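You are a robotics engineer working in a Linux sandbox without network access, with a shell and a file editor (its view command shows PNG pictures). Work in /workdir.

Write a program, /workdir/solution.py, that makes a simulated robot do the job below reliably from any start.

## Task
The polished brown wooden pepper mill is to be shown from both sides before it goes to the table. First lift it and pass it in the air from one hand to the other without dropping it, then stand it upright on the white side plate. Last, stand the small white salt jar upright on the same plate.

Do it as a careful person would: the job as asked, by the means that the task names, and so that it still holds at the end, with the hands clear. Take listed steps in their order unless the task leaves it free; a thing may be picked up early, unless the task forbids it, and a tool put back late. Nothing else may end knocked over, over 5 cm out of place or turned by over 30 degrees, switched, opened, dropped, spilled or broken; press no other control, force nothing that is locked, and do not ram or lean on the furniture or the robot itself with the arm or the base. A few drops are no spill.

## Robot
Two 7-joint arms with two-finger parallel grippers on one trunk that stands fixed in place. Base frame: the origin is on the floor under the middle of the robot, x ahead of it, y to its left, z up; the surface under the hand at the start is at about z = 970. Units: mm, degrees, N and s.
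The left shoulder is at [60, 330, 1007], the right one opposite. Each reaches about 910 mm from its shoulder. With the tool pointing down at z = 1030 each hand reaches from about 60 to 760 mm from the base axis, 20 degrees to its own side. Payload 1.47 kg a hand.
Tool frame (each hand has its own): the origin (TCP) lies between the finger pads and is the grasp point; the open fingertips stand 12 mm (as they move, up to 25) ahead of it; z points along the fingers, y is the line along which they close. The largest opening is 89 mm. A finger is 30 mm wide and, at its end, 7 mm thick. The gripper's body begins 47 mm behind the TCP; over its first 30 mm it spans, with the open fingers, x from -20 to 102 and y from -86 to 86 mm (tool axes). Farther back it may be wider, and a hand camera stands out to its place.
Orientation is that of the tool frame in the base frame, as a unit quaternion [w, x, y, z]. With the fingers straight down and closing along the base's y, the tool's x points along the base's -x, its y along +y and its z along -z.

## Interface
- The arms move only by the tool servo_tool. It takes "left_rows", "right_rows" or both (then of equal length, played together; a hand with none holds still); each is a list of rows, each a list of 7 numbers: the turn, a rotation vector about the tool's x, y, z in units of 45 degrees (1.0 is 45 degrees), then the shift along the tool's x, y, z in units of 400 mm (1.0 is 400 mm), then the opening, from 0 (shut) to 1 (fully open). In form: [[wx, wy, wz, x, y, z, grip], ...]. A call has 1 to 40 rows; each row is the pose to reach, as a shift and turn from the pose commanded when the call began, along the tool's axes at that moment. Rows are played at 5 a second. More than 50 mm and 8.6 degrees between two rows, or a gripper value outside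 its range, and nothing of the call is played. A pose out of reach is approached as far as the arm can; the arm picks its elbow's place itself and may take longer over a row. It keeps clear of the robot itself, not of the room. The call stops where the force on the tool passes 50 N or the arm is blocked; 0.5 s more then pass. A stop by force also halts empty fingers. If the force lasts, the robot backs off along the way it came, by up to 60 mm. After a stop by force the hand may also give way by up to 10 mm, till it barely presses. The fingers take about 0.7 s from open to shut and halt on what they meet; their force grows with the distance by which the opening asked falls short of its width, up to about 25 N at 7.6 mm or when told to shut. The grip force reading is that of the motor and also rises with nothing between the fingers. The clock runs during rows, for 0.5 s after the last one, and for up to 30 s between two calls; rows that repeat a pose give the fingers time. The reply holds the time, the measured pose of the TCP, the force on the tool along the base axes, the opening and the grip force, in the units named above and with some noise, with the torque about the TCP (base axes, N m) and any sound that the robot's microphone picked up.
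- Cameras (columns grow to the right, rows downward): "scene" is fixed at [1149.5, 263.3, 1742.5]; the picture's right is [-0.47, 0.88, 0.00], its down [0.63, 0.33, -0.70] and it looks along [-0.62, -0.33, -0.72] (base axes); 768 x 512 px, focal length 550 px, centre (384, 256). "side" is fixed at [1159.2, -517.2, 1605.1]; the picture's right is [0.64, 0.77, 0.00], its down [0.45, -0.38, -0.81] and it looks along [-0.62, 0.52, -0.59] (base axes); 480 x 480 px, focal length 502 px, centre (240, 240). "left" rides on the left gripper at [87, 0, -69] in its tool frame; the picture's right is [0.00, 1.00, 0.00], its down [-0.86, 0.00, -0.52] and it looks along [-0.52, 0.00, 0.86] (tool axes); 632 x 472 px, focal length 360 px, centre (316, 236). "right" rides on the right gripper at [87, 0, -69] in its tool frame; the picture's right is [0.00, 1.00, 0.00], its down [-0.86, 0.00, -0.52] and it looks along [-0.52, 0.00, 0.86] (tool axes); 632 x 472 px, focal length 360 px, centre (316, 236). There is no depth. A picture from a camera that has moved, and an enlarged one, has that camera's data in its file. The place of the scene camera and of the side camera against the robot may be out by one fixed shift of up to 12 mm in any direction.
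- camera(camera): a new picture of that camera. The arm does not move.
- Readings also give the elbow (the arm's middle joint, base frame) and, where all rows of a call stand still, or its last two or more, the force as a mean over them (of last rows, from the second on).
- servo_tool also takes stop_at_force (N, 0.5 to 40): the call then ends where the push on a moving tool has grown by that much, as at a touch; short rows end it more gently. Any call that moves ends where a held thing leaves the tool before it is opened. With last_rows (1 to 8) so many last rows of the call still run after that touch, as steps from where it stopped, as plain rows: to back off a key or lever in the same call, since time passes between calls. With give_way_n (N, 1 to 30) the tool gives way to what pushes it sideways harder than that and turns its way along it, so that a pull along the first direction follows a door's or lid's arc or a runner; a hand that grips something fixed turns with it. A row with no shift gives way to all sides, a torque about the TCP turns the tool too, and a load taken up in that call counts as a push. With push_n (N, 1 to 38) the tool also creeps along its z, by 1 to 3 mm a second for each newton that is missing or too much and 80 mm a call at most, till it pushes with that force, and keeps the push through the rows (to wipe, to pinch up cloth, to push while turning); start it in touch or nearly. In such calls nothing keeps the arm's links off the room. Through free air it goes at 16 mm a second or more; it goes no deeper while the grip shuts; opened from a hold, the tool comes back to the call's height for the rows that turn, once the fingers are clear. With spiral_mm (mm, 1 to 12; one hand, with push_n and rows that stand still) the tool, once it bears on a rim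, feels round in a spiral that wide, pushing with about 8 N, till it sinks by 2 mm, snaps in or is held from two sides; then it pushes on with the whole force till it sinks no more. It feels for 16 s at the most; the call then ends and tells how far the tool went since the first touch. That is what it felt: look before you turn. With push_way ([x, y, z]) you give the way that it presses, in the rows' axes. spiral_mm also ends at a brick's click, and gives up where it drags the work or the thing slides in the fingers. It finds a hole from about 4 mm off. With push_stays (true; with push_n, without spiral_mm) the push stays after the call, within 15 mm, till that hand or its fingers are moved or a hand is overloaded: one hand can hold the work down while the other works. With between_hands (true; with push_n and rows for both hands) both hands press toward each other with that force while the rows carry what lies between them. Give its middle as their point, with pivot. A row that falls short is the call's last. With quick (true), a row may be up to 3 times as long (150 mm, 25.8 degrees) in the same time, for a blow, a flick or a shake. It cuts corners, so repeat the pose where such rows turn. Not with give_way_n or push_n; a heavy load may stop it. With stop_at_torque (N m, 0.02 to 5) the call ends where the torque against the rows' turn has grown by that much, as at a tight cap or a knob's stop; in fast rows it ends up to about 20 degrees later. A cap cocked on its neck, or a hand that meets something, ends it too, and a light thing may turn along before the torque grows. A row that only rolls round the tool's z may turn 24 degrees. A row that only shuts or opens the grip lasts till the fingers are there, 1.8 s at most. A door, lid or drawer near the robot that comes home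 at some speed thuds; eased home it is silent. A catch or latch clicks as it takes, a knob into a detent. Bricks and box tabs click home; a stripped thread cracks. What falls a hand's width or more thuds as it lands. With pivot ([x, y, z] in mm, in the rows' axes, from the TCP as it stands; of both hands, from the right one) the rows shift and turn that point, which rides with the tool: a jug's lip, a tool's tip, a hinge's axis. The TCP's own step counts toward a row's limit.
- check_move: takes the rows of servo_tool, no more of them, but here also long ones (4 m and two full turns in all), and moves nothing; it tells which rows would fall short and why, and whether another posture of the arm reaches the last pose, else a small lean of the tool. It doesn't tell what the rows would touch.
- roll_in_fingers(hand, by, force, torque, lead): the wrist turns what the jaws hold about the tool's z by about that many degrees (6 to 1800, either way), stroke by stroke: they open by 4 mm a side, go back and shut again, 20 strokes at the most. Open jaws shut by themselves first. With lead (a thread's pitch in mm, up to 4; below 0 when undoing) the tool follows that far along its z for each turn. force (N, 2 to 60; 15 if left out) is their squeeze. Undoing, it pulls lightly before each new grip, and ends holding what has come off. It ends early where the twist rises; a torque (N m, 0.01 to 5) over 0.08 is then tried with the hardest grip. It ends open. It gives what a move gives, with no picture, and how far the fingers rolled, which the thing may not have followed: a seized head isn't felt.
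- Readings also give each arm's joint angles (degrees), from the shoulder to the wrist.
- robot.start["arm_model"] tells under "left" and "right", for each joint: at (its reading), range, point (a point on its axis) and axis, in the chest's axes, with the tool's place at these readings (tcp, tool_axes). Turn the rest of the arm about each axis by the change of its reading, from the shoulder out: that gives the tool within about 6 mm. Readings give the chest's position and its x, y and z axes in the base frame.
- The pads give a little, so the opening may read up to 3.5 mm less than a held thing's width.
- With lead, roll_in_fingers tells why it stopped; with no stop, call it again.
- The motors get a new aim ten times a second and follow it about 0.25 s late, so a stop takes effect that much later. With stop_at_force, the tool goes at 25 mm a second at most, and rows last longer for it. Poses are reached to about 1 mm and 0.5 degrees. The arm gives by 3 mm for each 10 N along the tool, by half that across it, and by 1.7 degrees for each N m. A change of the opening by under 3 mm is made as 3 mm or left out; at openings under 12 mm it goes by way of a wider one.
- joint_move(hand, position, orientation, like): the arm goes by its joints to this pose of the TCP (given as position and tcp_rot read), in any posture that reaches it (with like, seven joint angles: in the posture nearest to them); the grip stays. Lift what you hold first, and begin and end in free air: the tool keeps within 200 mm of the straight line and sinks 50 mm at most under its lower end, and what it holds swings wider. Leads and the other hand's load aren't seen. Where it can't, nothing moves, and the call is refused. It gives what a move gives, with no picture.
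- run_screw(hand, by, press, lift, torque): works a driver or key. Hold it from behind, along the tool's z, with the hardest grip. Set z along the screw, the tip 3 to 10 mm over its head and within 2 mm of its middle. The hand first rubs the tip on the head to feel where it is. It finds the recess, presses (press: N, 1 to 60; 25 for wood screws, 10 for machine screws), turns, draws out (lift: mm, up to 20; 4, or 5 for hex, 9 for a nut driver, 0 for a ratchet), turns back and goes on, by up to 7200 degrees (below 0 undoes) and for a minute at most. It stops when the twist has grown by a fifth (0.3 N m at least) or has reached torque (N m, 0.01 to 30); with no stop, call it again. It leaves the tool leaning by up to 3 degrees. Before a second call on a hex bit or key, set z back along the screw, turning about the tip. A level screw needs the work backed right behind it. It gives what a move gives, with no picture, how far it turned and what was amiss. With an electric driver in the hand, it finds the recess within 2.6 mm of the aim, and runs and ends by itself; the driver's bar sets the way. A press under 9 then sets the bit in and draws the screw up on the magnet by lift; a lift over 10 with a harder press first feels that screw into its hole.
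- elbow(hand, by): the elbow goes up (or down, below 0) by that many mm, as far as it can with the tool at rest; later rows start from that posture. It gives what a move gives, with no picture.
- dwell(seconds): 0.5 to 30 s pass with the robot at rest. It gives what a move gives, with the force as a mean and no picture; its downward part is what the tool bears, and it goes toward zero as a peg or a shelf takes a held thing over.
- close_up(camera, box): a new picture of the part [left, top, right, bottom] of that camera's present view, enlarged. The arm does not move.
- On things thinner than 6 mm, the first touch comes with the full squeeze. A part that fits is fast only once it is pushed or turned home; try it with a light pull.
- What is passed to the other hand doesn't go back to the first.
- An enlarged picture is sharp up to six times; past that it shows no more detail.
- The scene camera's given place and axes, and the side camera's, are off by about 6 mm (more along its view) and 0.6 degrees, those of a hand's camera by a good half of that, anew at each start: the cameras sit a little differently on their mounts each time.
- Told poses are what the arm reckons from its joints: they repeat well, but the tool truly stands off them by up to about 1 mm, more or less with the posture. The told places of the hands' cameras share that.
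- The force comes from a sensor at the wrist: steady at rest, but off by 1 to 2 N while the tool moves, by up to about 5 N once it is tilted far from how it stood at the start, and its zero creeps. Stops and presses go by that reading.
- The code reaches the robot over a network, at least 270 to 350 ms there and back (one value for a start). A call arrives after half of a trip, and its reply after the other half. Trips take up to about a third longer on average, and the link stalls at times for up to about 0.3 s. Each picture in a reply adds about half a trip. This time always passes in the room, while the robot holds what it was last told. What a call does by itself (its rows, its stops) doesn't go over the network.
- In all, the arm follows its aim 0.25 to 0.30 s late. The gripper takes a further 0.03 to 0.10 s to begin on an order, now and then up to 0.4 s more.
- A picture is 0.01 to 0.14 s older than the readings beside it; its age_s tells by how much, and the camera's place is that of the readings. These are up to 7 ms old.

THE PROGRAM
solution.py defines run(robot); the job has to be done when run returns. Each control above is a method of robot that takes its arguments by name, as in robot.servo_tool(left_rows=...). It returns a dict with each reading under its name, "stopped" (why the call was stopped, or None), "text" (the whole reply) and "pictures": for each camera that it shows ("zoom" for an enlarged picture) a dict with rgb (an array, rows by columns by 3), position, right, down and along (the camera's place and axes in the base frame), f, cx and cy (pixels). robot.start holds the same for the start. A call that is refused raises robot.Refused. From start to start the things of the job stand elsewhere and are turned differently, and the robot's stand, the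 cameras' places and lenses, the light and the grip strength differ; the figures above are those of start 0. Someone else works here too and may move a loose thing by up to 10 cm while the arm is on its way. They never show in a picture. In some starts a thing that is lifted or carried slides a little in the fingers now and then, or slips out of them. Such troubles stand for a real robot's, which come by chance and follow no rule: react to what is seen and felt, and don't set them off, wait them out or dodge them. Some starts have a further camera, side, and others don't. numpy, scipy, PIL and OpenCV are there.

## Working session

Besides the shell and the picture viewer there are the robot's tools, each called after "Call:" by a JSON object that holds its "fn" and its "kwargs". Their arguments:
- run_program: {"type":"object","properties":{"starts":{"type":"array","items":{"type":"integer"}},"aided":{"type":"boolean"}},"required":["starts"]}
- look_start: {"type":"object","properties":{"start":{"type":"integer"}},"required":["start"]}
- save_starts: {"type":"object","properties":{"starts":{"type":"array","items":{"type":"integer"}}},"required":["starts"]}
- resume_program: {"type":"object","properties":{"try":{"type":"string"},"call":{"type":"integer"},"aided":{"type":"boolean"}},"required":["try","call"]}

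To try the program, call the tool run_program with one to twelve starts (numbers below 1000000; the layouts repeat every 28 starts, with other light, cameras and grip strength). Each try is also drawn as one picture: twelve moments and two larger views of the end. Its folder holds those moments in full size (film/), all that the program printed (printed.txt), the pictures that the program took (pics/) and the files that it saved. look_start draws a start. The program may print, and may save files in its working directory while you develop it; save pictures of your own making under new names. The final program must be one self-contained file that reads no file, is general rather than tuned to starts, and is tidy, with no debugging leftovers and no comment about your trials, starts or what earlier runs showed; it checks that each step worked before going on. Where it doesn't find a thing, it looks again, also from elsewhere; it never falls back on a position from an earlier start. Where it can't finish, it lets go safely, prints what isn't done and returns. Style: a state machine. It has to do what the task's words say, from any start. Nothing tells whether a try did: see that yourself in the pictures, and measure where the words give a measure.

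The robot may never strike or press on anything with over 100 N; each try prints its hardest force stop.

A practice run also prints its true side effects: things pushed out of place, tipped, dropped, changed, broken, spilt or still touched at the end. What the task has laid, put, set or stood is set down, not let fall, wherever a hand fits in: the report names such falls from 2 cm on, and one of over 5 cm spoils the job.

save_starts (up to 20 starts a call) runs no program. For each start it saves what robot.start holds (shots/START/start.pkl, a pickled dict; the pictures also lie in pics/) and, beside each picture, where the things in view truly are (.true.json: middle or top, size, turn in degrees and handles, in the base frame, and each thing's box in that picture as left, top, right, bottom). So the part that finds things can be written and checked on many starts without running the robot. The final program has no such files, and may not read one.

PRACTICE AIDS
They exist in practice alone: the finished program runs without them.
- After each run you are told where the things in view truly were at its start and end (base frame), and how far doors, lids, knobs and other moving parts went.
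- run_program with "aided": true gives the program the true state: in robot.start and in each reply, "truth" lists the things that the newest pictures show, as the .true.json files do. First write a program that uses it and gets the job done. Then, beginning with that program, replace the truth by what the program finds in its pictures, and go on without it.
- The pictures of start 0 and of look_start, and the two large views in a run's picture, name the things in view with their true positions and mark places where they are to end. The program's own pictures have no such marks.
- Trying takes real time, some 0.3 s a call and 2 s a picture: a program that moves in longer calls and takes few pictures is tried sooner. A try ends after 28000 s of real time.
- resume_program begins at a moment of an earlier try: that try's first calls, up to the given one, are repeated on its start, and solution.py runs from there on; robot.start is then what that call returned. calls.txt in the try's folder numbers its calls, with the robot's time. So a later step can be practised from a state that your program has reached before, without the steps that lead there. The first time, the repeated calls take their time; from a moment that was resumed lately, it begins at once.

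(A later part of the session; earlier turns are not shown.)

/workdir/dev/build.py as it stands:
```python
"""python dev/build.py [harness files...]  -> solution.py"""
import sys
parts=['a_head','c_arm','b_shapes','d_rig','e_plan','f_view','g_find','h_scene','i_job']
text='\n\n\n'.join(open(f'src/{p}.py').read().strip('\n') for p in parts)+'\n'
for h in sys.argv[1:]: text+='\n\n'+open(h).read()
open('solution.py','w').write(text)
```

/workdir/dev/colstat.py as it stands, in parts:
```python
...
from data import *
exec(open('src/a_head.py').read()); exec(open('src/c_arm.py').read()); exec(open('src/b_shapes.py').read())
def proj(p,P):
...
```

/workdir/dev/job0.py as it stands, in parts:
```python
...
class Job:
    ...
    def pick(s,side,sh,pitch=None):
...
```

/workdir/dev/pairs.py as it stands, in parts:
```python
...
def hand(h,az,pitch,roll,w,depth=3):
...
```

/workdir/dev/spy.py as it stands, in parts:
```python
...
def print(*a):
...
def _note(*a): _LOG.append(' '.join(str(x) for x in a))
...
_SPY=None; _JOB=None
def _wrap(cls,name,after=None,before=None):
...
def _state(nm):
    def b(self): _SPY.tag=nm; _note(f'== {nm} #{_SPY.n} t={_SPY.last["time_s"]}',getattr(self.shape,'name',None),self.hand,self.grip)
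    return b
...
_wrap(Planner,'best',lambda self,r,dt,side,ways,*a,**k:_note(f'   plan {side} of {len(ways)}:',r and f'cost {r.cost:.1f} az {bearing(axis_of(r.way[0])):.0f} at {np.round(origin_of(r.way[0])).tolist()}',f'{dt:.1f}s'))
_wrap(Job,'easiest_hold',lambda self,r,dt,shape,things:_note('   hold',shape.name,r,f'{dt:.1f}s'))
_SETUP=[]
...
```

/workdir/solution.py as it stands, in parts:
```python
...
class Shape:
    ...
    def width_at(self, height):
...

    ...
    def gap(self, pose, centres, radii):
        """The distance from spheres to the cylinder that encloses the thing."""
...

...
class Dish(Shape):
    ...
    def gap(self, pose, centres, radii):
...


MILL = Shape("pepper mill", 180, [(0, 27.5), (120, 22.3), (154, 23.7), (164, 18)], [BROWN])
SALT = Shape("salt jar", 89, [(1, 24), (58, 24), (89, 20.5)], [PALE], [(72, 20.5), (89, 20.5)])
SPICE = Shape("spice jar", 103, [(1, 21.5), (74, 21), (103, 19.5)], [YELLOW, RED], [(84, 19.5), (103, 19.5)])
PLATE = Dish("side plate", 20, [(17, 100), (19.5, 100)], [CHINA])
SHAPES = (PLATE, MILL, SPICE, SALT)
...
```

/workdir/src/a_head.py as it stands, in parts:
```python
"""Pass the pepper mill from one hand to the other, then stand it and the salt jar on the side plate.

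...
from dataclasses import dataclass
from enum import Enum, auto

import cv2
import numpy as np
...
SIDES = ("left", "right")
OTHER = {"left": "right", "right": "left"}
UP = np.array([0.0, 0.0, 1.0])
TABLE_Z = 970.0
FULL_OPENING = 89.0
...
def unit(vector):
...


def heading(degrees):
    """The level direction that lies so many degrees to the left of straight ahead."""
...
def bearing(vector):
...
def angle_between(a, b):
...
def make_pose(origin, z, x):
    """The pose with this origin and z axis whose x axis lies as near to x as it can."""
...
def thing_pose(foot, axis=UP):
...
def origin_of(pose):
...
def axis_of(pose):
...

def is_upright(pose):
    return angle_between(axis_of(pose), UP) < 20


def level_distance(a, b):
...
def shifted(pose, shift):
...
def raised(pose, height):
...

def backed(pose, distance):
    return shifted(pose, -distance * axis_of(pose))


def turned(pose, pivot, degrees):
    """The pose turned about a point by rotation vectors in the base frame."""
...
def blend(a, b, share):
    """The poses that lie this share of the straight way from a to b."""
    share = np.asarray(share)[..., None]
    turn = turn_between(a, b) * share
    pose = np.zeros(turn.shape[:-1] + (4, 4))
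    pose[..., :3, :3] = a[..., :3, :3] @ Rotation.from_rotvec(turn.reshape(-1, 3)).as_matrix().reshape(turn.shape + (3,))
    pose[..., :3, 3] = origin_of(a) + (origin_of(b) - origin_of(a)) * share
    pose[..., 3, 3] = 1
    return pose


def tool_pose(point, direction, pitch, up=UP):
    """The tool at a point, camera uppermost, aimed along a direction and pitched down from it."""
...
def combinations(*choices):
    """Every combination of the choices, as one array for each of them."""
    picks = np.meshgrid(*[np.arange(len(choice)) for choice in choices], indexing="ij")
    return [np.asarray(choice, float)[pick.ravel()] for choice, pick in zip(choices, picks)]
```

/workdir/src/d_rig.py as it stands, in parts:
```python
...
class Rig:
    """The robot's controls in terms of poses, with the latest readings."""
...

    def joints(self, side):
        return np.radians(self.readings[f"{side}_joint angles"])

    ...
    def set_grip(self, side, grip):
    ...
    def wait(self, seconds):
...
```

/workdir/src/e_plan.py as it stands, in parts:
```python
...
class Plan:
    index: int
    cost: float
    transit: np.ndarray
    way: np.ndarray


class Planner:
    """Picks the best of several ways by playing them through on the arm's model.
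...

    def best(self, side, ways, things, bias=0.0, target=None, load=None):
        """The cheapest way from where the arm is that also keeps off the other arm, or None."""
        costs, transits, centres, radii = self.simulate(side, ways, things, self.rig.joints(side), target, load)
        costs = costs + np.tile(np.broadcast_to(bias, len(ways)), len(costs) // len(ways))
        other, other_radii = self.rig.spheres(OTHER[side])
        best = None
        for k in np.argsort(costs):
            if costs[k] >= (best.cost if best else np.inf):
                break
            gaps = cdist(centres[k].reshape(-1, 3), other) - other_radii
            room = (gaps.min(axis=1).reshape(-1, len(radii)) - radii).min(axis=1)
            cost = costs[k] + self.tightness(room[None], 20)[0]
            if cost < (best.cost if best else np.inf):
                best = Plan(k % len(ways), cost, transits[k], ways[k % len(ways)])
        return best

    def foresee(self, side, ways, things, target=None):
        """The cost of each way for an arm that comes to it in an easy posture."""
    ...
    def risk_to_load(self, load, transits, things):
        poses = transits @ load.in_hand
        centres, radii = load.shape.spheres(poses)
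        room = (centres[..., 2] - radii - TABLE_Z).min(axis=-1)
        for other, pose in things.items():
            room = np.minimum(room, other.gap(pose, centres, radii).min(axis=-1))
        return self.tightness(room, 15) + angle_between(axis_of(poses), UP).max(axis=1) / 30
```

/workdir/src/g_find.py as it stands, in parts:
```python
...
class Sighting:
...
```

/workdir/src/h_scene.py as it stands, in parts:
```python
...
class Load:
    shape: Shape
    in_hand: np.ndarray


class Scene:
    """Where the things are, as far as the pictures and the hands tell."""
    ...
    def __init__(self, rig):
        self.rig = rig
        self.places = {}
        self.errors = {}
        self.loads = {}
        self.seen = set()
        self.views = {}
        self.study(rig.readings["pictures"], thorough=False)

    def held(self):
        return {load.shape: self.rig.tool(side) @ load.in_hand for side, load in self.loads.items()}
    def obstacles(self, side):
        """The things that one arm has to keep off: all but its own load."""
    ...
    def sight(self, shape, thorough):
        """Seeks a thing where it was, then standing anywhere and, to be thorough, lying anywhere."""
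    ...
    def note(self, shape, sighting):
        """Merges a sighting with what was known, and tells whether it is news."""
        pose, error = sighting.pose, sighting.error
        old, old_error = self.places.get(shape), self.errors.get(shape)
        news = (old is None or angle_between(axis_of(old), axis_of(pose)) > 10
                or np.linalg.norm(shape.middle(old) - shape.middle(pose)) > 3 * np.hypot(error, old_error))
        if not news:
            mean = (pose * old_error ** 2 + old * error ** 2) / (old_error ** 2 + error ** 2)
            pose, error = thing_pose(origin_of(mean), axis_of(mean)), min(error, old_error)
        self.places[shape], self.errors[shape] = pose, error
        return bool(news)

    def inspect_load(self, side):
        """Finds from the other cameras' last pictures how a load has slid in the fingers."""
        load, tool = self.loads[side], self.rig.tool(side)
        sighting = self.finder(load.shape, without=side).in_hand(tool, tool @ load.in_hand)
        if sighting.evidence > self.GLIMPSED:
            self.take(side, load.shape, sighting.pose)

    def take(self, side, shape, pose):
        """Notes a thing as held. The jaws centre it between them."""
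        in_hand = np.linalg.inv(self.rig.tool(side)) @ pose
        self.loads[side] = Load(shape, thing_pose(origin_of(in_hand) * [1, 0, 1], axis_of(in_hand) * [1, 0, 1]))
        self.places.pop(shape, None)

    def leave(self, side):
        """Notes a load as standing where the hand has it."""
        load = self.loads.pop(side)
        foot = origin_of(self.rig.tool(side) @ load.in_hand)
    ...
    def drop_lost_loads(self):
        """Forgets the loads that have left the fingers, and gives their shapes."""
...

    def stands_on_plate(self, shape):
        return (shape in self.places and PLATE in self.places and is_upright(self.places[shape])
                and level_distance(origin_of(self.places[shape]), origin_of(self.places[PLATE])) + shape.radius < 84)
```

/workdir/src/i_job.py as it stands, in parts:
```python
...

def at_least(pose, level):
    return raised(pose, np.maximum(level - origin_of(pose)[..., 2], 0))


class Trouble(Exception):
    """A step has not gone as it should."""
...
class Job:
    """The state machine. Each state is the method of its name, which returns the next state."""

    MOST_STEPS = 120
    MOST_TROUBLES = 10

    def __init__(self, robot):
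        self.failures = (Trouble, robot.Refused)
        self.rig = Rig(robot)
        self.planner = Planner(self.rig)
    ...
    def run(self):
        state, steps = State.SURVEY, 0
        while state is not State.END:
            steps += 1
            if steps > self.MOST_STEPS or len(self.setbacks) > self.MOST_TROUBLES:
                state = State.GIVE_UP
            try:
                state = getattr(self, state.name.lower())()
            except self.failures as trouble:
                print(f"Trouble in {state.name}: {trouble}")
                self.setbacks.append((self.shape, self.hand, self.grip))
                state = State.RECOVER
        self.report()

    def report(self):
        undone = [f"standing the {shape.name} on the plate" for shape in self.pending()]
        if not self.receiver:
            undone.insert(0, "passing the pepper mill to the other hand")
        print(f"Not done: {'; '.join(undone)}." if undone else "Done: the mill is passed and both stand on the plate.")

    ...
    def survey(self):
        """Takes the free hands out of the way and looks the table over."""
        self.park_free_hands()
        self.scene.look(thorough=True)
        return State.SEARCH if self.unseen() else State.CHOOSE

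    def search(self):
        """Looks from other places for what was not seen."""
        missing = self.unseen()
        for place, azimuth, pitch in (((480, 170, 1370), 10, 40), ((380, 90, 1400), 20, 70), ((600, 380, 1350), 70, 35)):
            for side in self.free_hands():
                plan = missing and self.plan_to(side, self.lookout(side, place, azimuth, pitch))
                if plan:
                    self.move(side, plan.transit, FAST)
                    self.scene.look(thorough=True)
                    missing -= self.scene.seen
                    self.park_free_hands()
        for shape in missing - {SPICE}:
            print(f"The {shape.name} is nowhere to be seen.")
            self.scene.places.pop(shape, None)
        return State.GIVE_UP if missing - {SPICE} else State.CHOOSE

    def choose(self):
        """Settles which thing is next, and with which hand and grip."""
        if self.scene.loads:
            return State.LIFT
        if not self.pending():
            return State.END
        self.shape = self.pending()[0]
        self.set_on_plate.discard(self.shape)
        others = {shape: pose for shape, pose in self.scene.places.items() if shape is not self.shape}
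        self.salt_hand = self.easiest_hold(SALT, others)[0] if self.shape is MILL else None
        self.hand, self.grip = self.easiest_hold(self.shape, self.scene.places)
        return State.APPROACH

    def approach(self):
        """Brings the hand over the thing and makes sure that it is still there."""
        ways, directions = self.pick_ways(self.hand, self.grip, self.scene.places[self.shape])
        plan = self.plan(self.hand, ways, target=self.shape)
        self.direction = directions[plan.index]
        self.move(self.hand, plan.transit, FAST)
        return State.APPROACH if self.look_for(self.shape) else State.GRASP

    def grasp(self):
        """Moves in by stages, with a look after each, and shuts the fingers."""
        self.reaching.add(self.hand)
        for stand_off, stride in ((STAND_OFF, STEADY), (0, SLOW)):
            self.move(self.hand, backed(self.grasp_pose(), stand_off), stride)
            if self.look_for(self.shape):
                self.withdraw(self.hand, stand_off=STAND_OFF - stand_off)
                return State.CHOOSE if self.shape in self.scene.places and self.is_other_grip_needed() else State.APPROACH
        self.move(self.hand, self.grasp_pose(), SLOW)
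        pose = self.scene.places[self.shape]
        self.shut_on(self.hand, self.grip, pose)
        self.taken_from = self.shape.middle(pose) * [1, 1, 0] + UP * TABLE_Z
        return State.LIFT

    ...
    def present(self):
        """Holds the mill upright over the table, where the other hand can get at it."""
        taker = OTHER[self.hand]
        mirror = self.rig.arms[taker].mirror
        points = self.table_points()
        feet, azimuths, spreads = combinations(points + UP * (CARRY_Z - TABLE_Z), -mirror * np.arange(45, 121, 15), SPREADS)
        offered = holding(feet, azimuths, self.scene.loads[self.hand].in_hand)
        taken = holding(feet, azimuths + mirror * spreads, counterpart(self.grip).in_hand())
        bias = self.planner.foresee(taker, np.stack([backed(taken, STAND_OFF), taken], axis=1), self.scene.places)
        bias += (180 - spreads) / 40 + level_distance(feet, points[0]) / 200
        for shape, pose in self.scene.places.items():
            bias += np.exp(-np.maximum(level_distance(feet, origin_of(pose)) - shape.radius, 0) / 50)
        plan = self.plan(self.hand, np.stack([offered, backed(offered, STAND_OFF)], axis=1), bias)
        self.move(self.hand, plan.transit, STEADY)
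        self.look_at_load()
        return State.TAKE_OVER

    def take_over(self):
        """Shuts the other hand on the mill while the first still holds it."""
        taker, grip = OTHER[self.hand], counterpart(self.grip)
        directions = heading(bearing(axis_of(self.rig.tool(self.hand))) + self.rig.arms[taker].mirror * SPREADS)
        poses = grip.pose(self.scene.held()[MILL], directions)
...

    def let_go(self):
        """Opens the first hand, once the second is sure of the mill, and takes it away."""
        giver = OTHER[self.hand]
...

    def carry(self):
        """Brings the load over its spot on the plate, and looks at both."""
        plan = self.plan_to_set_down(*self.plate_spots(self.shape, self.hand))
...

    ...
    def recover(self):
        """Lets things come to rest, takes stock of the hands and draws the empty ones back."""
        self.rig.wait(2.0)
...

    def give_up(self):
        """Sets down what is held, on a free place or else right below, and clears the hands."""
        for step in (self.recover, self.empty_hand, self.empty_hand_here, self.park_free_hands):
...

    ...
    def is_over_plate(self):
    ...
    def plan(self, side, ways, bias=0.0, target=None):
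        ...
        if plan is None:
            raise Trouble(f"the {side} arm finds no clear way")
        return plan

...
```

```bash
cd /workdir && cat > src/i_ways.py <<'E'
# ---------------------------------------------------------------------------------------------
# Ways to do each step
# ---------------------------------------------------------------------------------------------

STAND_OFF = 85.0
HOVER_Z = TABLE_Z + 250
CARRY_Z = TABLE_Z + 135
SPOT_RADIUS = 37.0
AZIMUTHS = np.arange(-75, 76, 15)
SPREADS = np.array([150.0, 165.0, 180.0])

# A lookout of the right hand is its place, its inward turn and its pitch. The left's is the mirror image.
HOME = ((340, -330, 1370), 30, 25)
OTHER_LOOKOUTS = (((480, -170, 1370), 10, 40), ((380, -90, 1400), 20, 70), ((600, -380, 1350), 70, 35))


@dataclass(frozen=True)
class Grip:
    """How far above its foot a thing is taken, how steeply, and how far short of its axis."""

    height: float
    pitch: float
    short: float
    cost: float = 0.0

    def pose(self, thing, direction):
        axis = axis_of(thing)
        square = unit(direction - (direction @ axis)[..., None] * axis)
        point = origin_of(thing) + self.height * axis
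        return backed(tool_pose(point, square, self.pitch, axis), self.short)

    def in_hand(self):
        return np.linalg.inv(self.pose(np.eye(4), heading(0.0)))


MILL_HEAD, MILL_BODY = Grip(142, 35, 3, 0.3), Grip(78, 18, 3, 4.0)
STANDING_GRIPS = {MILL: (Grip(142, 45, 3), Grip(142, 55, 3, 0.3), MILL_HEAD, MILL_BODY),
                  SALT: (Grip(50, 45, 4), Grip(50, 35, 4, 0.3), Grip(50, 60, 4, 0.5), Grip(50, 20, 4, 3.0))}
LYING_GRIPS = {MILL: (Grip(78, 18, 9),), SALT: (Grip(42, 25, 9),)}


@dataclass(frozen=True)
class Hold:
    shape: Shape
    side: str
    grip: Grip

    def passed_on(self):
        """The other hand's hold on the mill, at the end that this one leaves free."""
        by_head = self.grip.height == MILL_HEAD.height
        return Hold(self.shape, OTHER[self.side], MILL_BODY if by_head else MILL_HEAD)


def holding(feet, azimuths, in_hand):
    """The tool poses, facing these ways, that hold a load upright with its foot at these points."""
    tool = np.linalg.inv(in_hand)
    return make_pose(feet, UP, heading(azimuths - bearing(axis_of(tool)))) @ tool


class Tactics:
    """Lists the ways in which each step could be done, and settles on hands and grips."""

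    def __init__(self, rig, scene, planner):
        self.rig = rig
        self.scene = scene
        self.planner = planner
        self.salt_side = None

    def outward(self, side, point):
        return bearing(point - self.rig.arms[side].shoulder)

    def lookout(self, side, place, inward, pitch):
        """A pose above everything from which a hand's camera sees the table."""
        mirror = self.rig.arms[side].mirror
        return tool_pose(np.multiply(place, [1, mirror, 1]), heading(mirror * inward), pitch)

    def table_spots(self, shape):
        """Points between the places where things have been, which are thus on the table, with costs."""
        marks = np.array(list(self.scene.marks.values()))
        middle = marks.mean(axis=0)
        spots = np.vstack([middle] + [middle + share * (marks - middle) for share in (0.35, 0.7, 1)])
        costs = level_distance(spots, middle) / 200
        for other, pose in self.scene.places.items():
            costs += np.exp(-np.maximum(other.gap(pose, spots, shape.radius), 0) / 40)
        return spots, costs

    def plate_spots(self, shape, side):
        """Points for a foot on the plate, with costs. The mill leaves the near side to the jar."""
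        centre = origin_of(self.scene.places[PLATE]) + UP * PLATE.FLOOR_HEIGHT
        mate = SALT if shape is MILL else MILL
        if mate in self.scene.places:
            away = (centre - mate.middle(self.scene.places[mate]))[:2]
            if np.linalg.norm(away) < PLATE.radius:
                turns = np.arange(-30, 31, 15)
                radius = np.clip(2 * SPOT_RADIUS - np.linalg.norm(away), 30, SPOT_RADIUS + 8)
                return centre + radius * heading(bearing(away) + turns), (turns / 20) ** 2
        far_side = self.outward(self.salt_side or side, centre)
        turns = np.arange(-150, 181, 30)
        return centre + SPOT_RADIUS * heading(far_side + turns + 180 * (shape is SALT)), (turns / 60) ** 2

    def pick_ways(self, hold):
        """Ways to hover, stand off, grasp and lift."""
        thing = self.scene.places[hold.shape]
        if is_upright(thing):
            directions = heading(self.outward(hold.side, origin_of(thing)) + AZIMUTHS)
        else:
            directions = np.outer([-0.3, 0, 0.3], np.cross(axis_of(thing), UP)) - UP
        poses = hold.grip.pose(thing, directions)
        before, lifted = backed(poses, STAND_OFF), at_least(poses, CARRY_Z + hold.grip.height)
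        return np.stack([at_least(before, HOVER_Z), before, poses, lifted], axis=1)

    def offer_ways(self, hold):
        """Ways to hold the mill out and back off from it, with costs that include the other arm's."""
        taker = hold.passed_on()
        mirror = self.rig.arms[taker.side].mirror
        spots, costs = self.table_spots(MILL)
        picks, azimuths, spreads = combinations(range(len(spots)), -mirror * np.arange(45, 121, 15), SPREADS)
        feet = spots[picks] + UP * (CARRY_Z - TABLE_Z)
        offered = holding(feet, azimuths, self.scene.loads[hold.side].in_hand)
        taken = holding(feet, azimuths + mirror * spreads, taker.grip.in_hand())
        taking = np.stack([backed(taken, STAND_OFF), taken], axis=1)
        costs = costs[picks] + (180 - spreads) / 40 + self.planner.foresee(taker.side, taking, self.scene.places)
        return np.stack([offered, backed(offered, STAND_OFF)], axis=1), costs

    def take_ways(self, taker):
        """Ways to stand off from the mill and take it from across the first hand, with costs."""
        first = bearing(axis_of(self.rig.tool(OTHER[taker.side])))
        directions = heading(first + self.rig.arms[taker.side].mirror * SPREADS)
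        poses = taker.grip.pose(self.scene.held()[MILL], directions)
        return np.stack([backed(poses, STAND_OFF), poses], axis=1), (180 - SPREADS) / 40

    def place_ways(self, side, in_hand, spots, costs):
        """Ways to hover, stand a load on a spot, back off and rise, with the costs of their spots."""
        picks, turns = combinations(range(len(spots)), AZIMUTHS)
        feet = spots[picks]
        poses = holding(feet, self.outward(side, feet) + turns, in_hand)
        above, after = raised(poses, CARRY_Z - feet[:, 2]), backed(poses, STAND_OFF)
        return np.stack([above, poses, after, at_least(after, HOVER_Z)], axis=1), costs[picks]

    def holds(self, shape, sides):
        grips = STANDING_GRIPS if is_upright(self.scene.places[shape]) else LYING_GRIPS
        return [Hold(shape, side, grip) for side in sides for grip in grips[shape]]

    def effort(self, hold, last_hold, things):
        """The cost of taking a thing with one hold and standing it on the plate with the last."""
        others = {shape: pose for shape, pose in things.items() if shape is not hold.shape}
        spots, costs = self.plate_spots(hold.shape, last_hold.side)
        places, costs = self.place_ways(last_hold.side, last_hold.grip.in_hand(), spots, costs)
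        taking = self.planner.foresee(hold.side, self.pick_ways(hold), things, hold.shape)
        placing = self.planner.foresee(last_hold.side, places, others) + costs
        return hold.grip.cost + taking.min(initial=100) + placing.min(initial=50)

    def foresee_salt_side(self):
        """Settles from which side the jar is to come to the plate, once the mill is out of its way."""
        things = {shape: pose for shape, pose in self.scene.places.items() if shape is not MILL}
        self.salt_side = None
        if SALT in things:
            self.salt_side = min(self.holds(SALT, SIDES), key=lambda hold: self.effort(hold, hold, things)).side

    def best_hold(self, shape, sides, passing, setbacks):
        def cost(hold):
            effort = self.effort(hold, hold.passed_on() if passing else hold, self.scene.places)
            return effort + 1.5 * setbacks.count(hold)

        if shape is MILL:
            self.foresee_salt_side()
        return min(self.holds(shape, sides), key=cost)
E
cat > src/j_hands.py <<'E'
# ---------------------------------------------------------------------------------------------
# Checked moves
# ---------------------------------------------------------------------------------------------

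FAST, STEADY, SLOW, WARY, CREEPING = 42.0, 28.0, 16.0, 5.0, 1.6  # mm a row


class Trouble(Exception):
    """A step has not gone as it should."""


class Hands:
    """Moves, grips and looks, each of which raises Trouble unless it has gone well."""

    def __init__(self, rig, scene, planner):
        self.rig = rig
        self.scene = scene
        self.planner = planner
        self.at_a_thing = set()

    def free(self):
        return [side for side in SIDES if side not in self.scene.loads]

    def check_loads(self):
        lost = self.scene.drop_lost_loads()
        if lost:
            raise Trouble(f"the {lost[0].name} has slipped out of the fingers")

    def look(self, needed=None):
        """Looks with every camera, for what is held too, and tells whether a thing at rest has moved."""
        moved = self.scene.look()
        self.check_loads()
        if needed and needed not in self.scene.seen:
            raise Trouble(f"the {needed.name} is not where it was")
        for side in list(self.scene.loads):
            self.scene.inspect_load(side)
        return moved

    def move(self, side, path, stride):
        stopped = self.rig.move(side, path, stride)
        self.check_loads()
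        if stopped:
            raise Trouble(f"the {side} arm was stopped: {stopped}")

    def travel(self, side, ways, costs=0.0, target=None):
        """Takes a hand to the beginning of the best of several ways, and gives that way."""
        load = self.scene.loads.get(side)
        plan = self.planner.best(side, ways, costs, self.scene.obstacles(side), target, load)
        if plan is None:
            raise Trouble(f"the {side} arm finds no clear way")
        self.move(side, plan.transit, STEADY if load else FAST)
        return plan.way

    def go_to(self, side, pose):
        if np.linalg.norm(origin_of(self.rig.tool(side)) - origin_of(pose)) > 20:
            self.travel(side, pose[None, None])

    def reach(self, side, path, stride):
        self.at_a_thing.add(side)
        self.move(side, path, stride)

    def shut(self, hold, pose):
        self.rig.set_grip(hold.side, 0)
        self.check_loads()
        opening = self.rig.opening(hold.side)
        if abs(opening - hold.shape.width_at(hold.grip.height)) > 7:
            raise Trouble(f"the {hold.side} hand has shut to {opening:.0f} mm, not on the {hold.shape.name}")
        self.scene.take(hold.side, hold.shape, pose)

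    def open(self, side):
        if self.rig.opening(side) < FULL_OPENING - 3:
            self.rig.set_grip(side, 1)
        self.check_loads()
        if self.rig.opening(side) < FULL_OPENING - 15:
            raise Trouble(f"the {side} hand has not opened")

    def touch_down(self, side, landing):
        """Lowers a load till it is felt to stand. A touch well above the ground has to repeat."""
        self.move(side, at_least(landing, self.rig.level(side)), SLOW)
        self.rig.move(side, raised(landing, 25), WARY, stop_at_force=6)
        self.check_loads()
        for _ in range(4):
            before = self.rig.level(side)
            touched = self.rig.move(side, raised(landing, -15), CREEPING, stop_at_force=3)
            self.check_loads()
            level = self.rig.level(side)
            if touched and (level - origin_of(landing)[2] < 6 or before - level < 2.5):
                return
        raise Trouble(f"the {self.scene.loads[side].shape.name} was not felt to touch down")

    def release(self, side):
        self.scene.leave(side)
        self.withdraw(side)

    def withdraw(self, side, distance=STAND_OFF, level=HOVER_Z):
        """Opens a hand and, if it is at a thing, backs it off and raises it."""
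        self.open(side)
        if side in self.at_a_thing:
            self.at_a_thing.remove(side)
            clear = backed(self.rig.tool(side), distance)
            self.move(side, clear, SLOW)
            if origin_of(clear)[2] < level:
                self.move(side, at_least(clear, level), STEADY)
E
cat > src/k_job.py <<'E'
# ---------------------------------------------------------------------------------------------
# The job
# ---------------------------------------------------------------------------------------------

class State(Enum):
    SURVEY = auto()
    SEARCH = auto()
    CHOOSE = auto()
    APPROACH = auto()
    GRASP = auto()
    LIFT = auto()
    PRESENT = auto()
    TAKE_OVER = auto()
    LET_GO = auto()
    CARRY = auto()
    SET_DOWN = auto()
    PUT_ASIDE = auto()
    RECOVER = auto()
    GIVE_UP = auto()
    END = auto()


class Job:
    """The state machine. Each state is the method of its name, which returns the next state."""

    MOST_STEPS = 150
    MOST_SETBACKS = 12
    MOST_LEAN = 8.0

    def __init__(self, robot):
        self.failures = (Trouble, robot.Refused)
        self.rig = Rig(robot)
        self.scene = Scene(self.rig)
        planner = Planner(self.rig)
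        self.tactics = Tactics(self.rig, self.scene, planner)
        self.hands = Hands(self.rig, self.scene, planner)
        self.sought = set(SHAPES)
        self.hold = None
        self.direction = None
        self.landing = None
        self.receiver = None
        self.set_on_plate = set()
        self.setbacks = []

    def run(self):
        state, steps = State.SURVEY, 0
        while state is not State.END:
            steps += 1
            if steps > self.MOST_STEPS or len(self.setbacks) > self.MOST_SETBACKS:
                state = State.GIVE_UP
            try:
                state = getattr(self, state.name.lower())()
            except self.failures as trouble:
                print(f"Trouble in {state.name}: {trouble}")
                self.setbacks.append(self.hold)
                state = State.RECOVER
        self.report()

    def report(self):
        undone = [] if self.receiver else ["passing the pepper mill to the other hand"]
        undone += [f"standing the {shape.name} on the plate" for shape in self.pending()]
        if undone:
            print(f"Not done: {'; '.join(undone)}.")
        else:
            print("Done: the pepper mill was passed, and it stands on the plate with the salt jar.")

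    def pending(self):
        done = {shape for shape in self.set_on_plate if self.scene.stands_on_plate(shape)}
        return [shape for shape in (MILL, SALT) if shape not in done]

    def park(self, sides):
        """Takes hands home, the higher one first. One that is in the other's way is waited for."""
        sides = sorted(sides, key=self.rig.level, reverse=True)
        for side in sides:
            with suppress(NoWay):
                self.hands.go_to(side, self.tactics.lookout(side, *HOME))
        for side in sides:
            self.hands.go_to(side, self.tactics.lookout(side, *HOME))

    def travel_to_set_down(self, spots, costs):
        side = self.hold.side
        ways, costs = self.tactics.place_ways(side, self.scene.loads[side].in_hand, spots, costs)
        return self.hands.travel(side, ways, costs)[1]

    # The states ------------------------------------------------------------------------------

    def survey(self):
        """Takes the free hands out of the way and looks the table over."""
        self.park(self.hands.free())
        self.scene.look(thorough=True)
        return State.SEARCH if self.sought - self.scene.seen else State.CHOOSE

    def search(self):
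        """Looks from other places for what was not seen, and forgets what is not found."""
        missing = self.sought - self.scene.seen
        for lookout, side in product(OTHER_LOOKOUTS, self.hands.free()):
            if missing:
                with suppress(NoWay):
                    self.hands.go_to(side, self.tactics.lookout(side, *lookout))
                    self.scene.look(thorough=True)
                    missing -= self.scene.seen
                self.park([side])
        for shape in missing - {SPICE}:
            print(f"The {shape.name} is nowhere to be seen.")
            self.scene.places.pop(shape, None)
        return State.CHOOSE

    def choose(self):
        """Settles which thing is next, and with which hand and grip."""
        self.sought.discard(SPICE)
        if PLATE not in self.scene.places:
            return State.GIVE_UP
        if self.scene.loads:
            return State.LIFT
        if not self.pending():
            return State.END
        shape = self.pending()[0]
        if shape not in self.scene.places:
            return State.GIVE_UP
        self.set_on_plate.discard(shape)
        sides = [self.receiver] if shape is MILL and self.receiver else SIDES
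        self.hold = self.tactics.best_hold(shape, sides, shape is MILL and not self.receiver, self.setbacks)
        return State.APPROACH

    def approach(self):
        """Brings the hand over the thing and makes sure that it is still there."""
        shape, side = self.hold.shape, self.hold.side
        self.park([OTHER[side]])
        way = self.hands.travel(side, self.tactics.pick_ways(self.hold), target=shape)
        self.direction = axis_of(way[0])
        return State.CHOOSE if self.hands.look(shape) else State.GRASP

    def grasp(self):
        """Moves in by stages, with a look after each, and shuts the fingers."""
        shape, side, grip = self.hold.shape, self.hold.side, self.hold.grip
        for distance, stride in ((STAND_OFF, STEADY), (0, SLOW)):
            self.hands.reach(side, backed(grip.pose(self.scene.places[shape], self.direction), distance), stride)
            if self.hands.look(shape):
                self.hands.withdraw(side, STAND_OFF - distance)
                return State.CHOOSE
        thing = self.scene.places[shape]
        self.hands.reach(side, grip.pose(thing, self.direction), SLOW)
        self.hands.shut(self.hold, thing)
        return State.LIFT

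    def lift(self):
        """Raises the load. One that has given trouble more than once in this hold is taken anew."""
        side = self.hold.side
        self.hands.move(side, at_least(self.rig.tool(side), CARRY_Z + self.hold.grip.height), SLOW)
        if self.scene.loads[side].setbacks > 1:
            return State.PUT_ASIDE
        return State.PRESENT if self.hold.shape is MILL and not self.receiver else State.CARRY

    def present(self):
        """Holds the mill upright over the table, where the other hand can get at it."""
        self.hands.travel(self.hold.side, *self.tactics.offer_ways(self.hold))
        self.hands.look()
        return State.PRESENT if lean(self.scene.held()[MILL]) > self.MOST_LEAN else State.TAKE_OVER

    def take_over(self):
        """Shuts the other hand on the mill while the first still holds it."""
        taker = self.hold.passed_on()
        way = self.hands.travel(taker.side, *self.tactics.take_ways(taker), target=MILL)
        self.hands.look()
        mill = self.scene.held()[MILL]
        pose = taker.grip.pose(mill, axis_of(way[0]))
        self.hands.reach(taker.side, [backed(pose, STAND_OFF / 2), pose], SLOW)
        self.hands.shut(taker, mill)
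        return State.LET_GO

    def let_go(self):
        """Opens the first hand, once the second is sure of the mill, and takes it away."""
        giver = self.hold.side
        self.rig.wait(0.5)
        self.hands.check_loads()
        self.scene.loads.pop(giver, None)
        self.hands.open(giver)
        self.hold = self.hold.passed_on()
        self.receiver = self.hold.side
        self.hands.withdraw(giver, level=TABLE_Z)
        self.park([giver])
        return State.CARRY

    def carry(self):
        """Brings the load over its spot on the plate, and looks at both."""
        shape, side = self.hold.shape, self.hold.side
        landing = self.travel_to_set_down(*self.tactics.plate_spots(shape, side))
        spot = origin_of(landing @ self.scene.loads[side].in_hand) - origin_of(self.scene.places[PLATE])
        if self.hands.look(PLATE) or lean(self.scene.held()[shape]) > self.MOST_LEAN:
            return State.CARRY
        foot = origin_of(self.scene.places[PLATE]) + spot
        self.landing = holding(foot, bearing(axis_of(landing)), self.scene.loads[side].in_hand)
        return State.SET_DOWN

    def set_down(self):
        """Lowers the load till it stands, and opens the hand if it is upright and well on the plate."""
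        shape, side = self.hold.shape, self.hold.side
        self.hands.touch_down(side, self.landing)
        self.hands.look(PLATE)
        pose = self.scene.held()[shape]
        if lean(pose) > self.MOST_LEAN or not self.scene.is_over_plate(shape, pose):
            raise Trouble(f"the {shape.name} would not stand well on the plate")
        self.hands.release(side)
        self.set_on_plate.add(shape)
        return State.SURVEY

    def put_aside(self):
        """Stands the load on a free part of the table."""
        landing = self.travel_to_set_down(*self.tactics.table_spots(self.hold.shape))
        self.hands.touch_down(self.hold.side, landing)
        self.hands.release(self.hold.side)
        return State.SURVEY

    def recover(self):
        """Lets things come to rest, takes stock of the hands and draws the empty ones back."""
        for side, load in self.scene.loads.items():
            load.setbacks += 1
            self.rig.set_grip(side, 0)
        self.rig.wait(2.0)
        self.scene.drop_lost_loads()
        if any(side != self.hold.side for side in self.scene.loads):
            return State.LET_GO
        for side in self.hands.free():
            self.hands.withdraw(side)
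        return State.SURVEY

    def give_up(self):
        """Sets down what is held, on a free place or else right below, and clears the hands."""
        with suppress(*self.failures):
            if self.recover() is State.LET_GO:
                self.let_go()
            if self.scene.loads:
                self.lift()
                self.put_aside()
        for side, load in list(self.scene.loads.items()):
            with suppress(*self.failures):
                tool = self.rig.tool(side)
                self.hands.touch_down(side, raised(tool, TABLE_Z - origin_of(tool @ load.in_hand)[2]))
                self.hands.release(side)
        with suppress(*self.failures):
            self.park(self.hands.free())
        return State.END


def run(robot):
    Job(robot).run()
E
rm src/i_job.py
python - <<'E'
import re
def sub(f,a,b,n=1):
    s=open(f).read(); assert s.count(a)>=1,(f,a); open(f,'w').write(s.replace(a,b) if n==0 else s.replace(a,b,n))
sub('dev/build.py',"'i_job'","'i_ways','j_hands','k_job'")
sub('src/a_head.py',"from enum import Enum, auto\n","from enum import Enum, auto\nfrom itertools import product\n")
sub('src/a_head.py','''def is_upright(pose):
    return angle_between(axis_of(pose), UP) < 20
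''','''def lean(pose):
    return angle_between(axis_of(pose), UP)


def is_upright(pose):
    return lean(pose) < 20
''')
sub('src/a_head.py','''def backed(pose, distance):''','''def at_least(pose, level):
    return raised(pose, np.maximum(level - origin_of(pose)[..., 2], 0))


def backed(pose, distance):''')
sub('src/a_head.py','''    picks = np.meshgrid(*[np.arange(len(choice)) for choice in choices], indexing="ij")
    return [np.asarray(choice, float)[pick.ravel()] for choice, pick in zip(choices, picks)]''','''    return [grid.ravel() for grid in np.meshgrid(*choices, indexing="ij")]''')
sub('src/a_head.py','''    pose[..., :3, :3] = a[..., :3, :3] @ Rotation.from_rotvec(turn.reshape(-1, 3)).as_matrix().reshape(turn.shape + (3,))
''','''    partial = Rotation.from_rotvec(turn.reshape(-1, 3)).as_matrix().reshape(turn.shape + (3,))
    pose[..., :3, :3] = a[..., :3, :3] @ partial
''')
sub('src/d_rig.py','''    def joints(self, side):''','''    def level(self, side):
        return self.readings[f"{side}_position"][2]

    def joints(self, side):''')
sub('src/e_plan.py','''    index: int
''','')
sub('src/e_plan.py','def best(self, side, ways, things, bias=0.0, target=None, load=None):','def best(self, side, ways, bias, things, target, load):')
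sub('src/e_plan.py','Plan(k % len(ways), cost,','Plan(cost,')
sub('src/e_plan.py','angle_between(axis_of(poses), UP).max(axis=1)','lean(poses).max(axis=1)')
sub('src/j_hands.py','''class Hands:''','''class NoWay(Trouble):
    """An arm has no clear way to where it should go."""


class Hands:''')
sub('src/j_hands.py','raise Trouble(f"the {side} arm finds no clear way")','raise NoWay(f"the {side} arm finds no clear way")')
sub('src/h_scene.py','''    in_hand: np.ndarray
''','''    in_hand: np.ndarray
    setbacks: int = 0
''')
sub('src/h_scene.py','''        self.errors = {}
''','''        self.errors = {}
        self.marks = {}
''')
sub('src/h_scene.py','''        self.seen = set()
        moved = False
        for shape in SHAPES:
            sighting = None if shape in self.held() else self.sight(shape, thorough)
''','''        self.seen = set(self.held())
        moved = False
        for shape in SHAPES:
            sighting = None if shape in self.seen else self.sight(shape, thorough)
''')
sub('src/h_scene.py','''        self.places[shape], self.errors[shape] = pose, error
        return bool(news)
''','''        self.places[shape], self.errors[shape] = pose, error
        self.marks[shape] = np.append(shape.middle(pose)[:2], TABLE_Z)
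        return bool(news)
''')
sub('src/h_scene.py','''        if sighting.evidence > self.GLIMPSED:
            self.take(side, load.shape, sighting.pose)

    def take(self, side, shape, pose):
        """Notes a thing as held. The jaws centre it between them."""
        in_hand = np.linalg.inv(self.rig.tool(side)) @ pose
        self.loads[side] = Load(shape, thing_pose(origin_of(in_hand) * [1, 0, 1], axis_of(in_hand) * [1, 0, 1]))
        self.places.pop(shape, None)
''','''        if sighting.evidence > self.GLIMPSED:
            load.in_hand = self.between_jaws(side, sighting.pose)

    def between_jaws(self, side, pose):
        """A pose in the frame of the tool, whose jaws centre what they hold."""
        in_hand = np.linalg.inv(self.rig.tool(side)) @ pose
        return thing_pose(origin_of(in_hand) * [1, 0, 1], axis_of(in_hand) * [1, 0, 1])

    def take(self, side, shape, pose):
        self.loads[side] = Load(shape, self.between_jaws(side, pose))
        self.places.pop(shape, None)
''')
s=open('src/h_scene.py').read()
s=s[:s.index('    def stands_on_plate')]+'''    def is_over_plate(self, shape, pose):
        """Whether a thing's whole foot lies well inside the plate's rim."""
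        if PLATE not in self.places:
            return False
        away = level_distance(origin_of(pose), origin_of(self.places[PLATE]))
        return away + shape.radius < 0.82 * PLATE.radius

    def stands_on_plate(self, shape):
        pose = self.places.get(shape)
        return pose is not None and is_upright(pose) and self.is_over_plate(shape, pose)
'''
open('src/h_scene.py','w').write(s)
sub('dev/spy.py',"getattr(self.shape,'name',None),self.hand,self.grip)","self.hold and (self.hold.shape.name,self.hold.side,self.hold.grip))")
sub('dev/spy.py',"_wrap(Job,'easiest_hold',lambda self,r,dt,shape,things:_note('   hold',shape.name,r,f'{dt:.1f}s'))","_wrap(Tactics,'best_hold',lambda self,r,dt,*a:_note('   hold',r.shape.name,r.side,r.grip,'salt side',self.salt_side,f'{dt:.1f}s'))")
E
python dev/build.py && python -c "
import solution" && awk 'length>112{print FILENAME": "FNR": "length}' src/*.py; wc -l solution.py; python -m pyflakes solution.py 2>&1 | head
```

```text
src/b_shapes.py: 47: 116
src/e_plan.py: 95: 125
src/f_view.py: 52: 121
src/f_view.py: 62: 124
src/g_find.py: 25: 114
src/h_scene.py: 38: 114
src/i_ways.py: 122: 113
src/k_job.py: 137: 113
1365 solution.py
python3.13: No module named pyflakes
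```

```bash
cd /workdir && cat > dev/ed.py <<'E'
def sub(f,a,b,n=1):
    s=open(f).read(); assert s.count(a)>=1,(f,a); assert n==0 or s.count(a)==n,(f,a,s.count(a)); open(f,'w').write(s.replace(a,b))
E
python - <<'E'
import sys; sys.path.insert(0,'dev')
from ed import sub
s=open('src/i_ways.py').read()
a=s.index('    def table_spots'); b=s.index('    def pick_ways')
s=s[:a]+'''    def room(self, shape, feet, others):
        """How far a thing that stood at these points would be from some others."""
        gaps = [other.gap(pose, feet + UP * shape.radius, shape.radius)
                for other, pose in self.scene.places.items() if other in others]
        return np.min([np.full(len(feet), np.inf)] + gaps, axis=0)

    def table_points(self):
        """Points between the places where things have been, which are thus on the table, with costs."""
        marks = np.array(list(self.scene.marks.values()))
        middle = marks.mean(axis=0)
        points = np.vstack([middle] + [middle + share * (marks - middle) for share in (0.35, 0.7, 1)])
        return points, level_distance(points, middle) / 200

    def table_spots(self, shape):
        """Free points for a foot on the table, with costs."""
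        points, costs = self.table_points()
        room = self.room(shape, points, SHAPES)
        return points, np.where(room > 8, costs + 4 * np.exp(-room / 40), np.inf)

    def plate_spots(self, shape, side):
        """Points for a foot on the plate, with costs. The mill leaves the near side to the jar."""
        centre = origin_of(self.scene.places[PLATE]) + UP * PLATE.FLOOR_HEIGHT
        if shape is SALT and self.scene.stands_on_plate(MILL):
            away = (centre - origin_of(self.scene.places[MILL]))[:2]
            radius = np.clip(2 * SPOT_RADIUS - np.linalg.norm(away), 30, SPOT_RADIUS + 8)
            turns = np.arange(-30, 31, 15)
            spots, costs = centre + radius * heading(bearing(away) + turns), (turns / 20) ** 2
        else:
            best = self.outward(self.salt_side or side, centre) + 180 * (shape is SALT)
            turns = np.arange(-150, 181, 30)
            spots, costs = centre + SPOT_RADIUS * heading(best + turns), (turns / 60) ** 2
        return spots, np.where(self.room(shape, spots, set(SHAPES) - {shape, PLATE}) > 4, costs, np.inf)

'''+s[b:]
open('src/i_ways.py','w').write(s)
sub('src/i_ways.py','''        spots, costs = self.table_spots(MILL)
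        picks, azimuths, spreads = combinations(range(len(spots)), -mirror * np.arange(45, 121, 15), SPREADS)
        feet = spots[picks] + UP * (CARRY_Z - TABLE_Z)
''','''        points, costs = self.table_points()
        costs += np.exp(-np.maximum(self.room(MILL, points, SHAPES), 0) / 50)
        picks, azimuths, spreads = combinations(range(len(points)), -mirror * np.arange(45, 121, 15), SPREADS)
        feet = points[picks] + UP * (CARRY_Z - TABLE_Z)
''')
sub('src/i_ways.py','''        costs = costs[picks] + (180 - spreads) / 40 + self.planner.foresee(taker.side, taking, self.scene.places)
''','''        costs = costs[picks] + (180 - spreads) / 40
        costs += self.planner.foresee(taker.side, taking, self.scene.places)
''')
sub('src/k_job.py','''        shape = self.pending()[0]
        if shape not in self.scene.places:
            return State.GIVE_UP
''','''        shape = self.pending()[0]
        if shape not in self.scene.places:
            return State.GIVE_UP
        if self.scene.is_on_plate(SALT):
            shape = SALT
''')
sub('src/k_job.py','''        """Settles which thing is next, and with which hand and grip."""''','''        """Settles on a thing, a hand and a grip. A jar on the plate has to make way for the mill."""''')
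sub('src/k_job.py','''        """Raises the load. One that has given trouble more than once in this hold is taken anew."""
        side = self.hold.side
        self.hands.move(side, at_least(self.rig.tool(side), CARRY_Z + self.hold.grip.height), SLOW)
        if self.scene.loads[side].setbacks > 1:
            return State.PUT_ASIDE
        return State.PRESENT if self.hold.shape is MILL and not self.receiver else State.CARRY
''','''        """Raises the load. One that is out of turn, or keeps giving trouble as it is held, goes aside."""
        shape, side = self.hold.shape, self.hold.side
        self.hands.move(side, at_least(self.rig.tool(side), CARRY_Z + self.hold.grip.height), SLOW)
        if shape is not self.pending()[0] or self.scene.loads[side].setbacks > 1:
            return State.PUT_ASIDE
        return State.PRESENT if shape is MILL and not self.receiver else State.CARRY
''')
sub('src/k_job.py','''        self.hands.look(PLATE)
        pose = self.scene.held()[shape]
        if lean(pose) > self.MOST_LEAN or not self.scene.is_over_plate(shape, pose):
            raise Trouble(f"the {shape.name} would not stand well on the plate")
''','''        if self.hands.look(PLATE) or lean(self.scene.held()[shape]) > self.MOST_LEAN:
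            return State.LIFT
''')
sub('src/k_job.py','''"""Lowers the load till it stands, and opens the hand if it is upright and well on the plate."""''','''"""Lowers the load till it stands, and opens the hand if it is upright and nothing has moved."""''')
sub('src/k_job.py','''        for distance, stride in ((STAND_OFF, STEADY), (0, SLOW)):
            self.hands.reach(side, backed(grip.pose(self.scene.places[shape], self.direction), distance), stride)
''','''        for distance, stride in ((STAND_OFF, STEADY), (0, SLOW)):
            pose = grip.pose(self.scene.places[shape], self.direction)
            self.hands.reach(side, backed(pose, distance), stride)
''')
s=open('src/h_scene.py').read()
s=s[:s.index('    def is_over_plate')]+'''    def is_on_plate(self, shape, margin=0.0):
        """Whether a thing's middle lies within the plate's rim by this much."""
        if shape not in self.places or PLATE not in self.places:
            return False
        away = level_distance(shape.middle(self.places[shape]), origin_of(self.places[PLATE]))
        return away < PLATE.radius - margin

    def stands_on_plate(self, shape):
        return self.is_on_plate(shape, shape.radius + 16) and is_upright(self.places[shape])
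'''
open('src/h_scene.py','w').write(s)
E
cat > dev/fault.py <<'E'
# ---- dev only: fault injection (aided runs). _FAULTS is appended by dev/mkfault.py ----
def _drop(job,state,shape,nth,frac,moving=False,times=1):
    """Opens the fingers for a moment in the nth move of a state."""
    old=job.rig.play; st={'n':0,'left':times,'tag':None}
    def play(side,rows,**o):
        load=job.scene.loads.get(side)
        if st['left'] and _SPY.tag==state and load and load.shape.name.startswith(shape) and np.abs(np.array(rows)[:,:6]).max()>0:
            st['n']+=1
            if st['n']==nth:
                st['left']-=1; st['n']=0; k=max(1,int(frac*len(rows))); g=(job.rig.opening(side)+10)/89
                tail=rows[k:k+3] if moving and k+3<=len(rows) else [rows[k-1]]*3
                rows=(rows[:k]+[r[:6]+[g] for r in tail]+[tail[-1][:6]+[0]]*2)[-40:]
                _note('   FAULT drop',state,shape); old(side,rows); return 'the held thing left the tool'
        return old(side,rows,**o)
    job.rig.play=play
def _lie(job,shape,off,state,nth,holding=None):
    """A thing is believed to be elsewhere until the nth look of a state."""
    sh=[s for s in SHAPES if s.name.startswith(shape)][0]; st={'n':0,'on':True}; off=np.array([*off,0.])
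    scene=job.scene; scene.places[sh]=shifted(scene.places[sh],off); old=scene.sight
    def sight(s,thorough):
        if s is sh and st['on']:
            if _SPY.tag==state and job.hold.shape.name.startswith(holding or shape): st['n']+=1
            if st['n']<nth: return Sighting(scene.places[sh],1.5,3.0)
            st['on']=False; _note('   FAULT moved',shape)
        return old(s,thorough)
    scene.sight=sight
def _slide(job,state,shape,up,swing):
    """On entering a state the load is believed to sit otherwise in the hand."""
    name=state.lower(); old=getattr(job,name); st={'on':True}
    def f():
        side=job.hold.side; load=job.scene.loads.get(side)
        if st['on'] and load and load.shape.name.startswith(shape):
            st['on']=False; load.in_hand=turned(shifted(load.in_hand,up*axis_of(load.in_hand)),np.zeros(3),np.array([0,swing,0.]))
            _note('   FAULT slide',state,shape,up,swing)
        return old()
    setattr(job,name,f)
def _blind(job,shape,state,looks):
    st={'left':looks,'on':state is None}; old=job.scene.sight
    if state is None: [job.scene.places.pop(s) for s in SHAPES if s.name.startswith(shape)]
    def sight(s,thorough):
        st['on']|=_SPY.tag==state
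        if st['on'] and st['left'] and s.name.startswith(shape):
            st['left']-=1; _note('   FAULT blind',shape); return None
        return old(s,thorough)
    job.scene.sight=sight
def _grip(job,grips):
    for shape,k in grips.items():
        sh=[s for s in SHAPES if s.name.startswith(shape)][0]; STANDING_GRIPS[sh]=(STANDING_GRIPS[sh][k],)
def _noside(job): pass
def _mine(start):
    c=[t['centre'] for t in start['truth'] if t['name'] in('pepper mill','side plate')]
    return _FAULTS[min(_FAULTS,key=lambda k:min(np.hypot(k[0]-p[0],k[1]-p[1]) for p in c)+min(np.hypot(k[2]-p[0],k[3]-p[1]) for p in c))]
_spy_run=run
def run(robot):
    faults=_mine(robot.start); print('FAULTS',faults)
    if ('noside',) in faults: robot.start['pictures'].pop('side')
    for f in faults: _SETUP.append(lambda job,f=f:globals()['_'+f[0]](job,*f[1:]))
    _spy_run(robot)
E
cat > dev/mkfault.py <<'E'
"""python dev/mkfault.py spec.py : spec has F={start:[faults]}"""
import sys,json,glob,subprocess
exec(open(sys.argv[1]).read())
T={}
for s,f in F.items():
    t={}
    for p in glob.glob(f'shots/{s%28}/pics/*.true.json'):
        d=json.load(open(p)); d=d if isinstance(d,list) else d.get('things',d)
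        for x in d: t[x['name']]=x['centre']
    T[tuple(t['pepper mill'][:2]+t['side plate'][:2])]=f
assert len(T)==len(F)
open('dev/_faults.py','w').write('_FAULTS='+repr(T)+'\n')
subprocess.run(['python','dev/build.py','dev/spy.py','dev/fault.py','dev/_faults.py']); print(list(F))
E
head -c 600 shots/0/pics/000_scene.true.json; echo
python - <<'E'
import json,glob
for s in range(28):
    t={}
    for p in glob.glob(f'shots/{s}/pics/*.true.json'):
        d=json.load(open(p)); d=d if isinstance(d,list) else d.get('things',d)
        for x in d: t[x['name']]=x['centre'][:2]
    print(s,{k[:5]:[int(a) for a in v] for k,v in sorted(t.items()) if k!='lid'})
E
```

```text
{"time_s": 0.0, "things": [{"name": "pepper mill", "centre": [440.0, 9.0, 1060.0], "size": [56.0, 56.0, 180.0], "yaw": -51.0, "tilt": 0, "foot_top_z": [970.0, 1150.0], "box": [419, 181, 453, 265]}, {"name": "side plate", "centre": [838.0, -118.0, 980.0], "size": [200.0, 197.0, 20.0], "yaw": 134.0, "tilt": 0, "foot_top_z": [970.0, 990.0], "box": [188, 330, 319, 444]}, {"name": "salt jar", "centre": [703.0, 170.0, 1013.0], "size": [48.0, 48.0, 86.0], "yaw": 52.0, "tilt": 0, "foot_top_z": [970.0, 1056.0], "box": [444, 369, 479, 410]}]}
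0 {'peppe': [440, 9], 'salt ': [703, 170], 'side ': [838, -118]}
1 {'peppe': [255, -74], 'salt ': [368, -115], 'side ': [534, 80], 'spice': [554, -323]}
2 {'peppe': [506, -314], 'salt ': [437, -27], 'side ': [645, 78]}
3 {'peppe': [377, 170], 'salt ': [404, 4], 'side ': [803, 40], 'spice': [658, -148]}
4 {'peppe': [283, 68], 'salt ': [473, 272], 'side ': [632, 67], 'spice': [506, -110]}
5 {'peppe': [341, -89], 'salt ': [379, 14], 'side ': [620, 205], 'spice': [556, -89]}
6 {'peppe': [455, -146], 'salt ': [474, 241], 'side ': [728, 210], 'spice': [559, -92]}
7 {'peppe': [433, -243], 'salt ': [581, 175], 'side ': [845, -98], 'spice': [670, -274]}
8 {'peppe': [429, 58], 'salt ': [356, -184], 'side ': [750, -28], 'spice': [641, -245]}
9 {'peppe': [458, -218], 'salt ': [314, -89], 'side ': [617, -22], 'spice': [567, -239]}
10 {'peppe': [436, 81], 'salt ': [506, -238], 'side ': [653, 45]}
11 {'peppe': [257, -8], 'salt ': [398, 112], 'side ': [691, 148], 'spice': [667, -139]}
12 {'peppe': [527, -149], 'salt ': [649, -130], 'side ': [635, 304]}
13 {'peppe': [371, -61], 'salt ': [339, 72], 'side ': [618, 113], 'spice': [535, -271]}
14 {'peppe': [299, -63], 'salt ': [523, 281], 'side ': [714, 40], 'spice': [504, -108]}
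15 {'peppe': [385, -167], 'salt ': [510, 336], 'side ': [512, 89], 'spice': [560, -93]}
16 {'peppe': [489, 214], 'salt ': [315, 72], 'side ': [595, 101], 'spice': [702, -104]}
17 {'peppe': [490, 127], 'salt ': [361, -184], 'side ': [771, 66], 'spice': [591, -195]}
18 {'peppe': [545, 69], 'salt ': [540, 242], 'side ': [785, -154], 'spice': [595, -170]}
19 {'peppe': [383, -155], 'salt ': [470, -40], 'side ': [726, 116], 'spice': [504, -107]}
20 {'peppe': [463, 114], 'salt ': [622, 160], 'side ': [723, -7], 'spice': [615, -219]}
21 {'peppe': [611, 92], 'salt ': [377, 178], 'side ': [742, -38], 'spice': [570, -103]}
22 {'peppe': [548, 186], 'salt ': [556, -6], 'side ': [831, -46], 'spice': [672, -134]}
23 {'peppe': [359, -125], 'salt ': [464, -83], 'side ': [701, -1], 'spice': [561, -95]}
24 {'peppe': [511, 5], 'salt ': [525, 200], 'side ': [710, 146]}
25 {'peppe': [372, -123], 'salt ': [337, -34], 'side ': [602, 132], 'spice': [523, -127]}
26 {'peppe': [586, 2], 'salt ': [583, -97], 'side ': [467, 191]}
27 {'peppe': [325, -64], 'salt ': [501, 237], 'side ': [709, 125], 'spice': [526, -130]}
```

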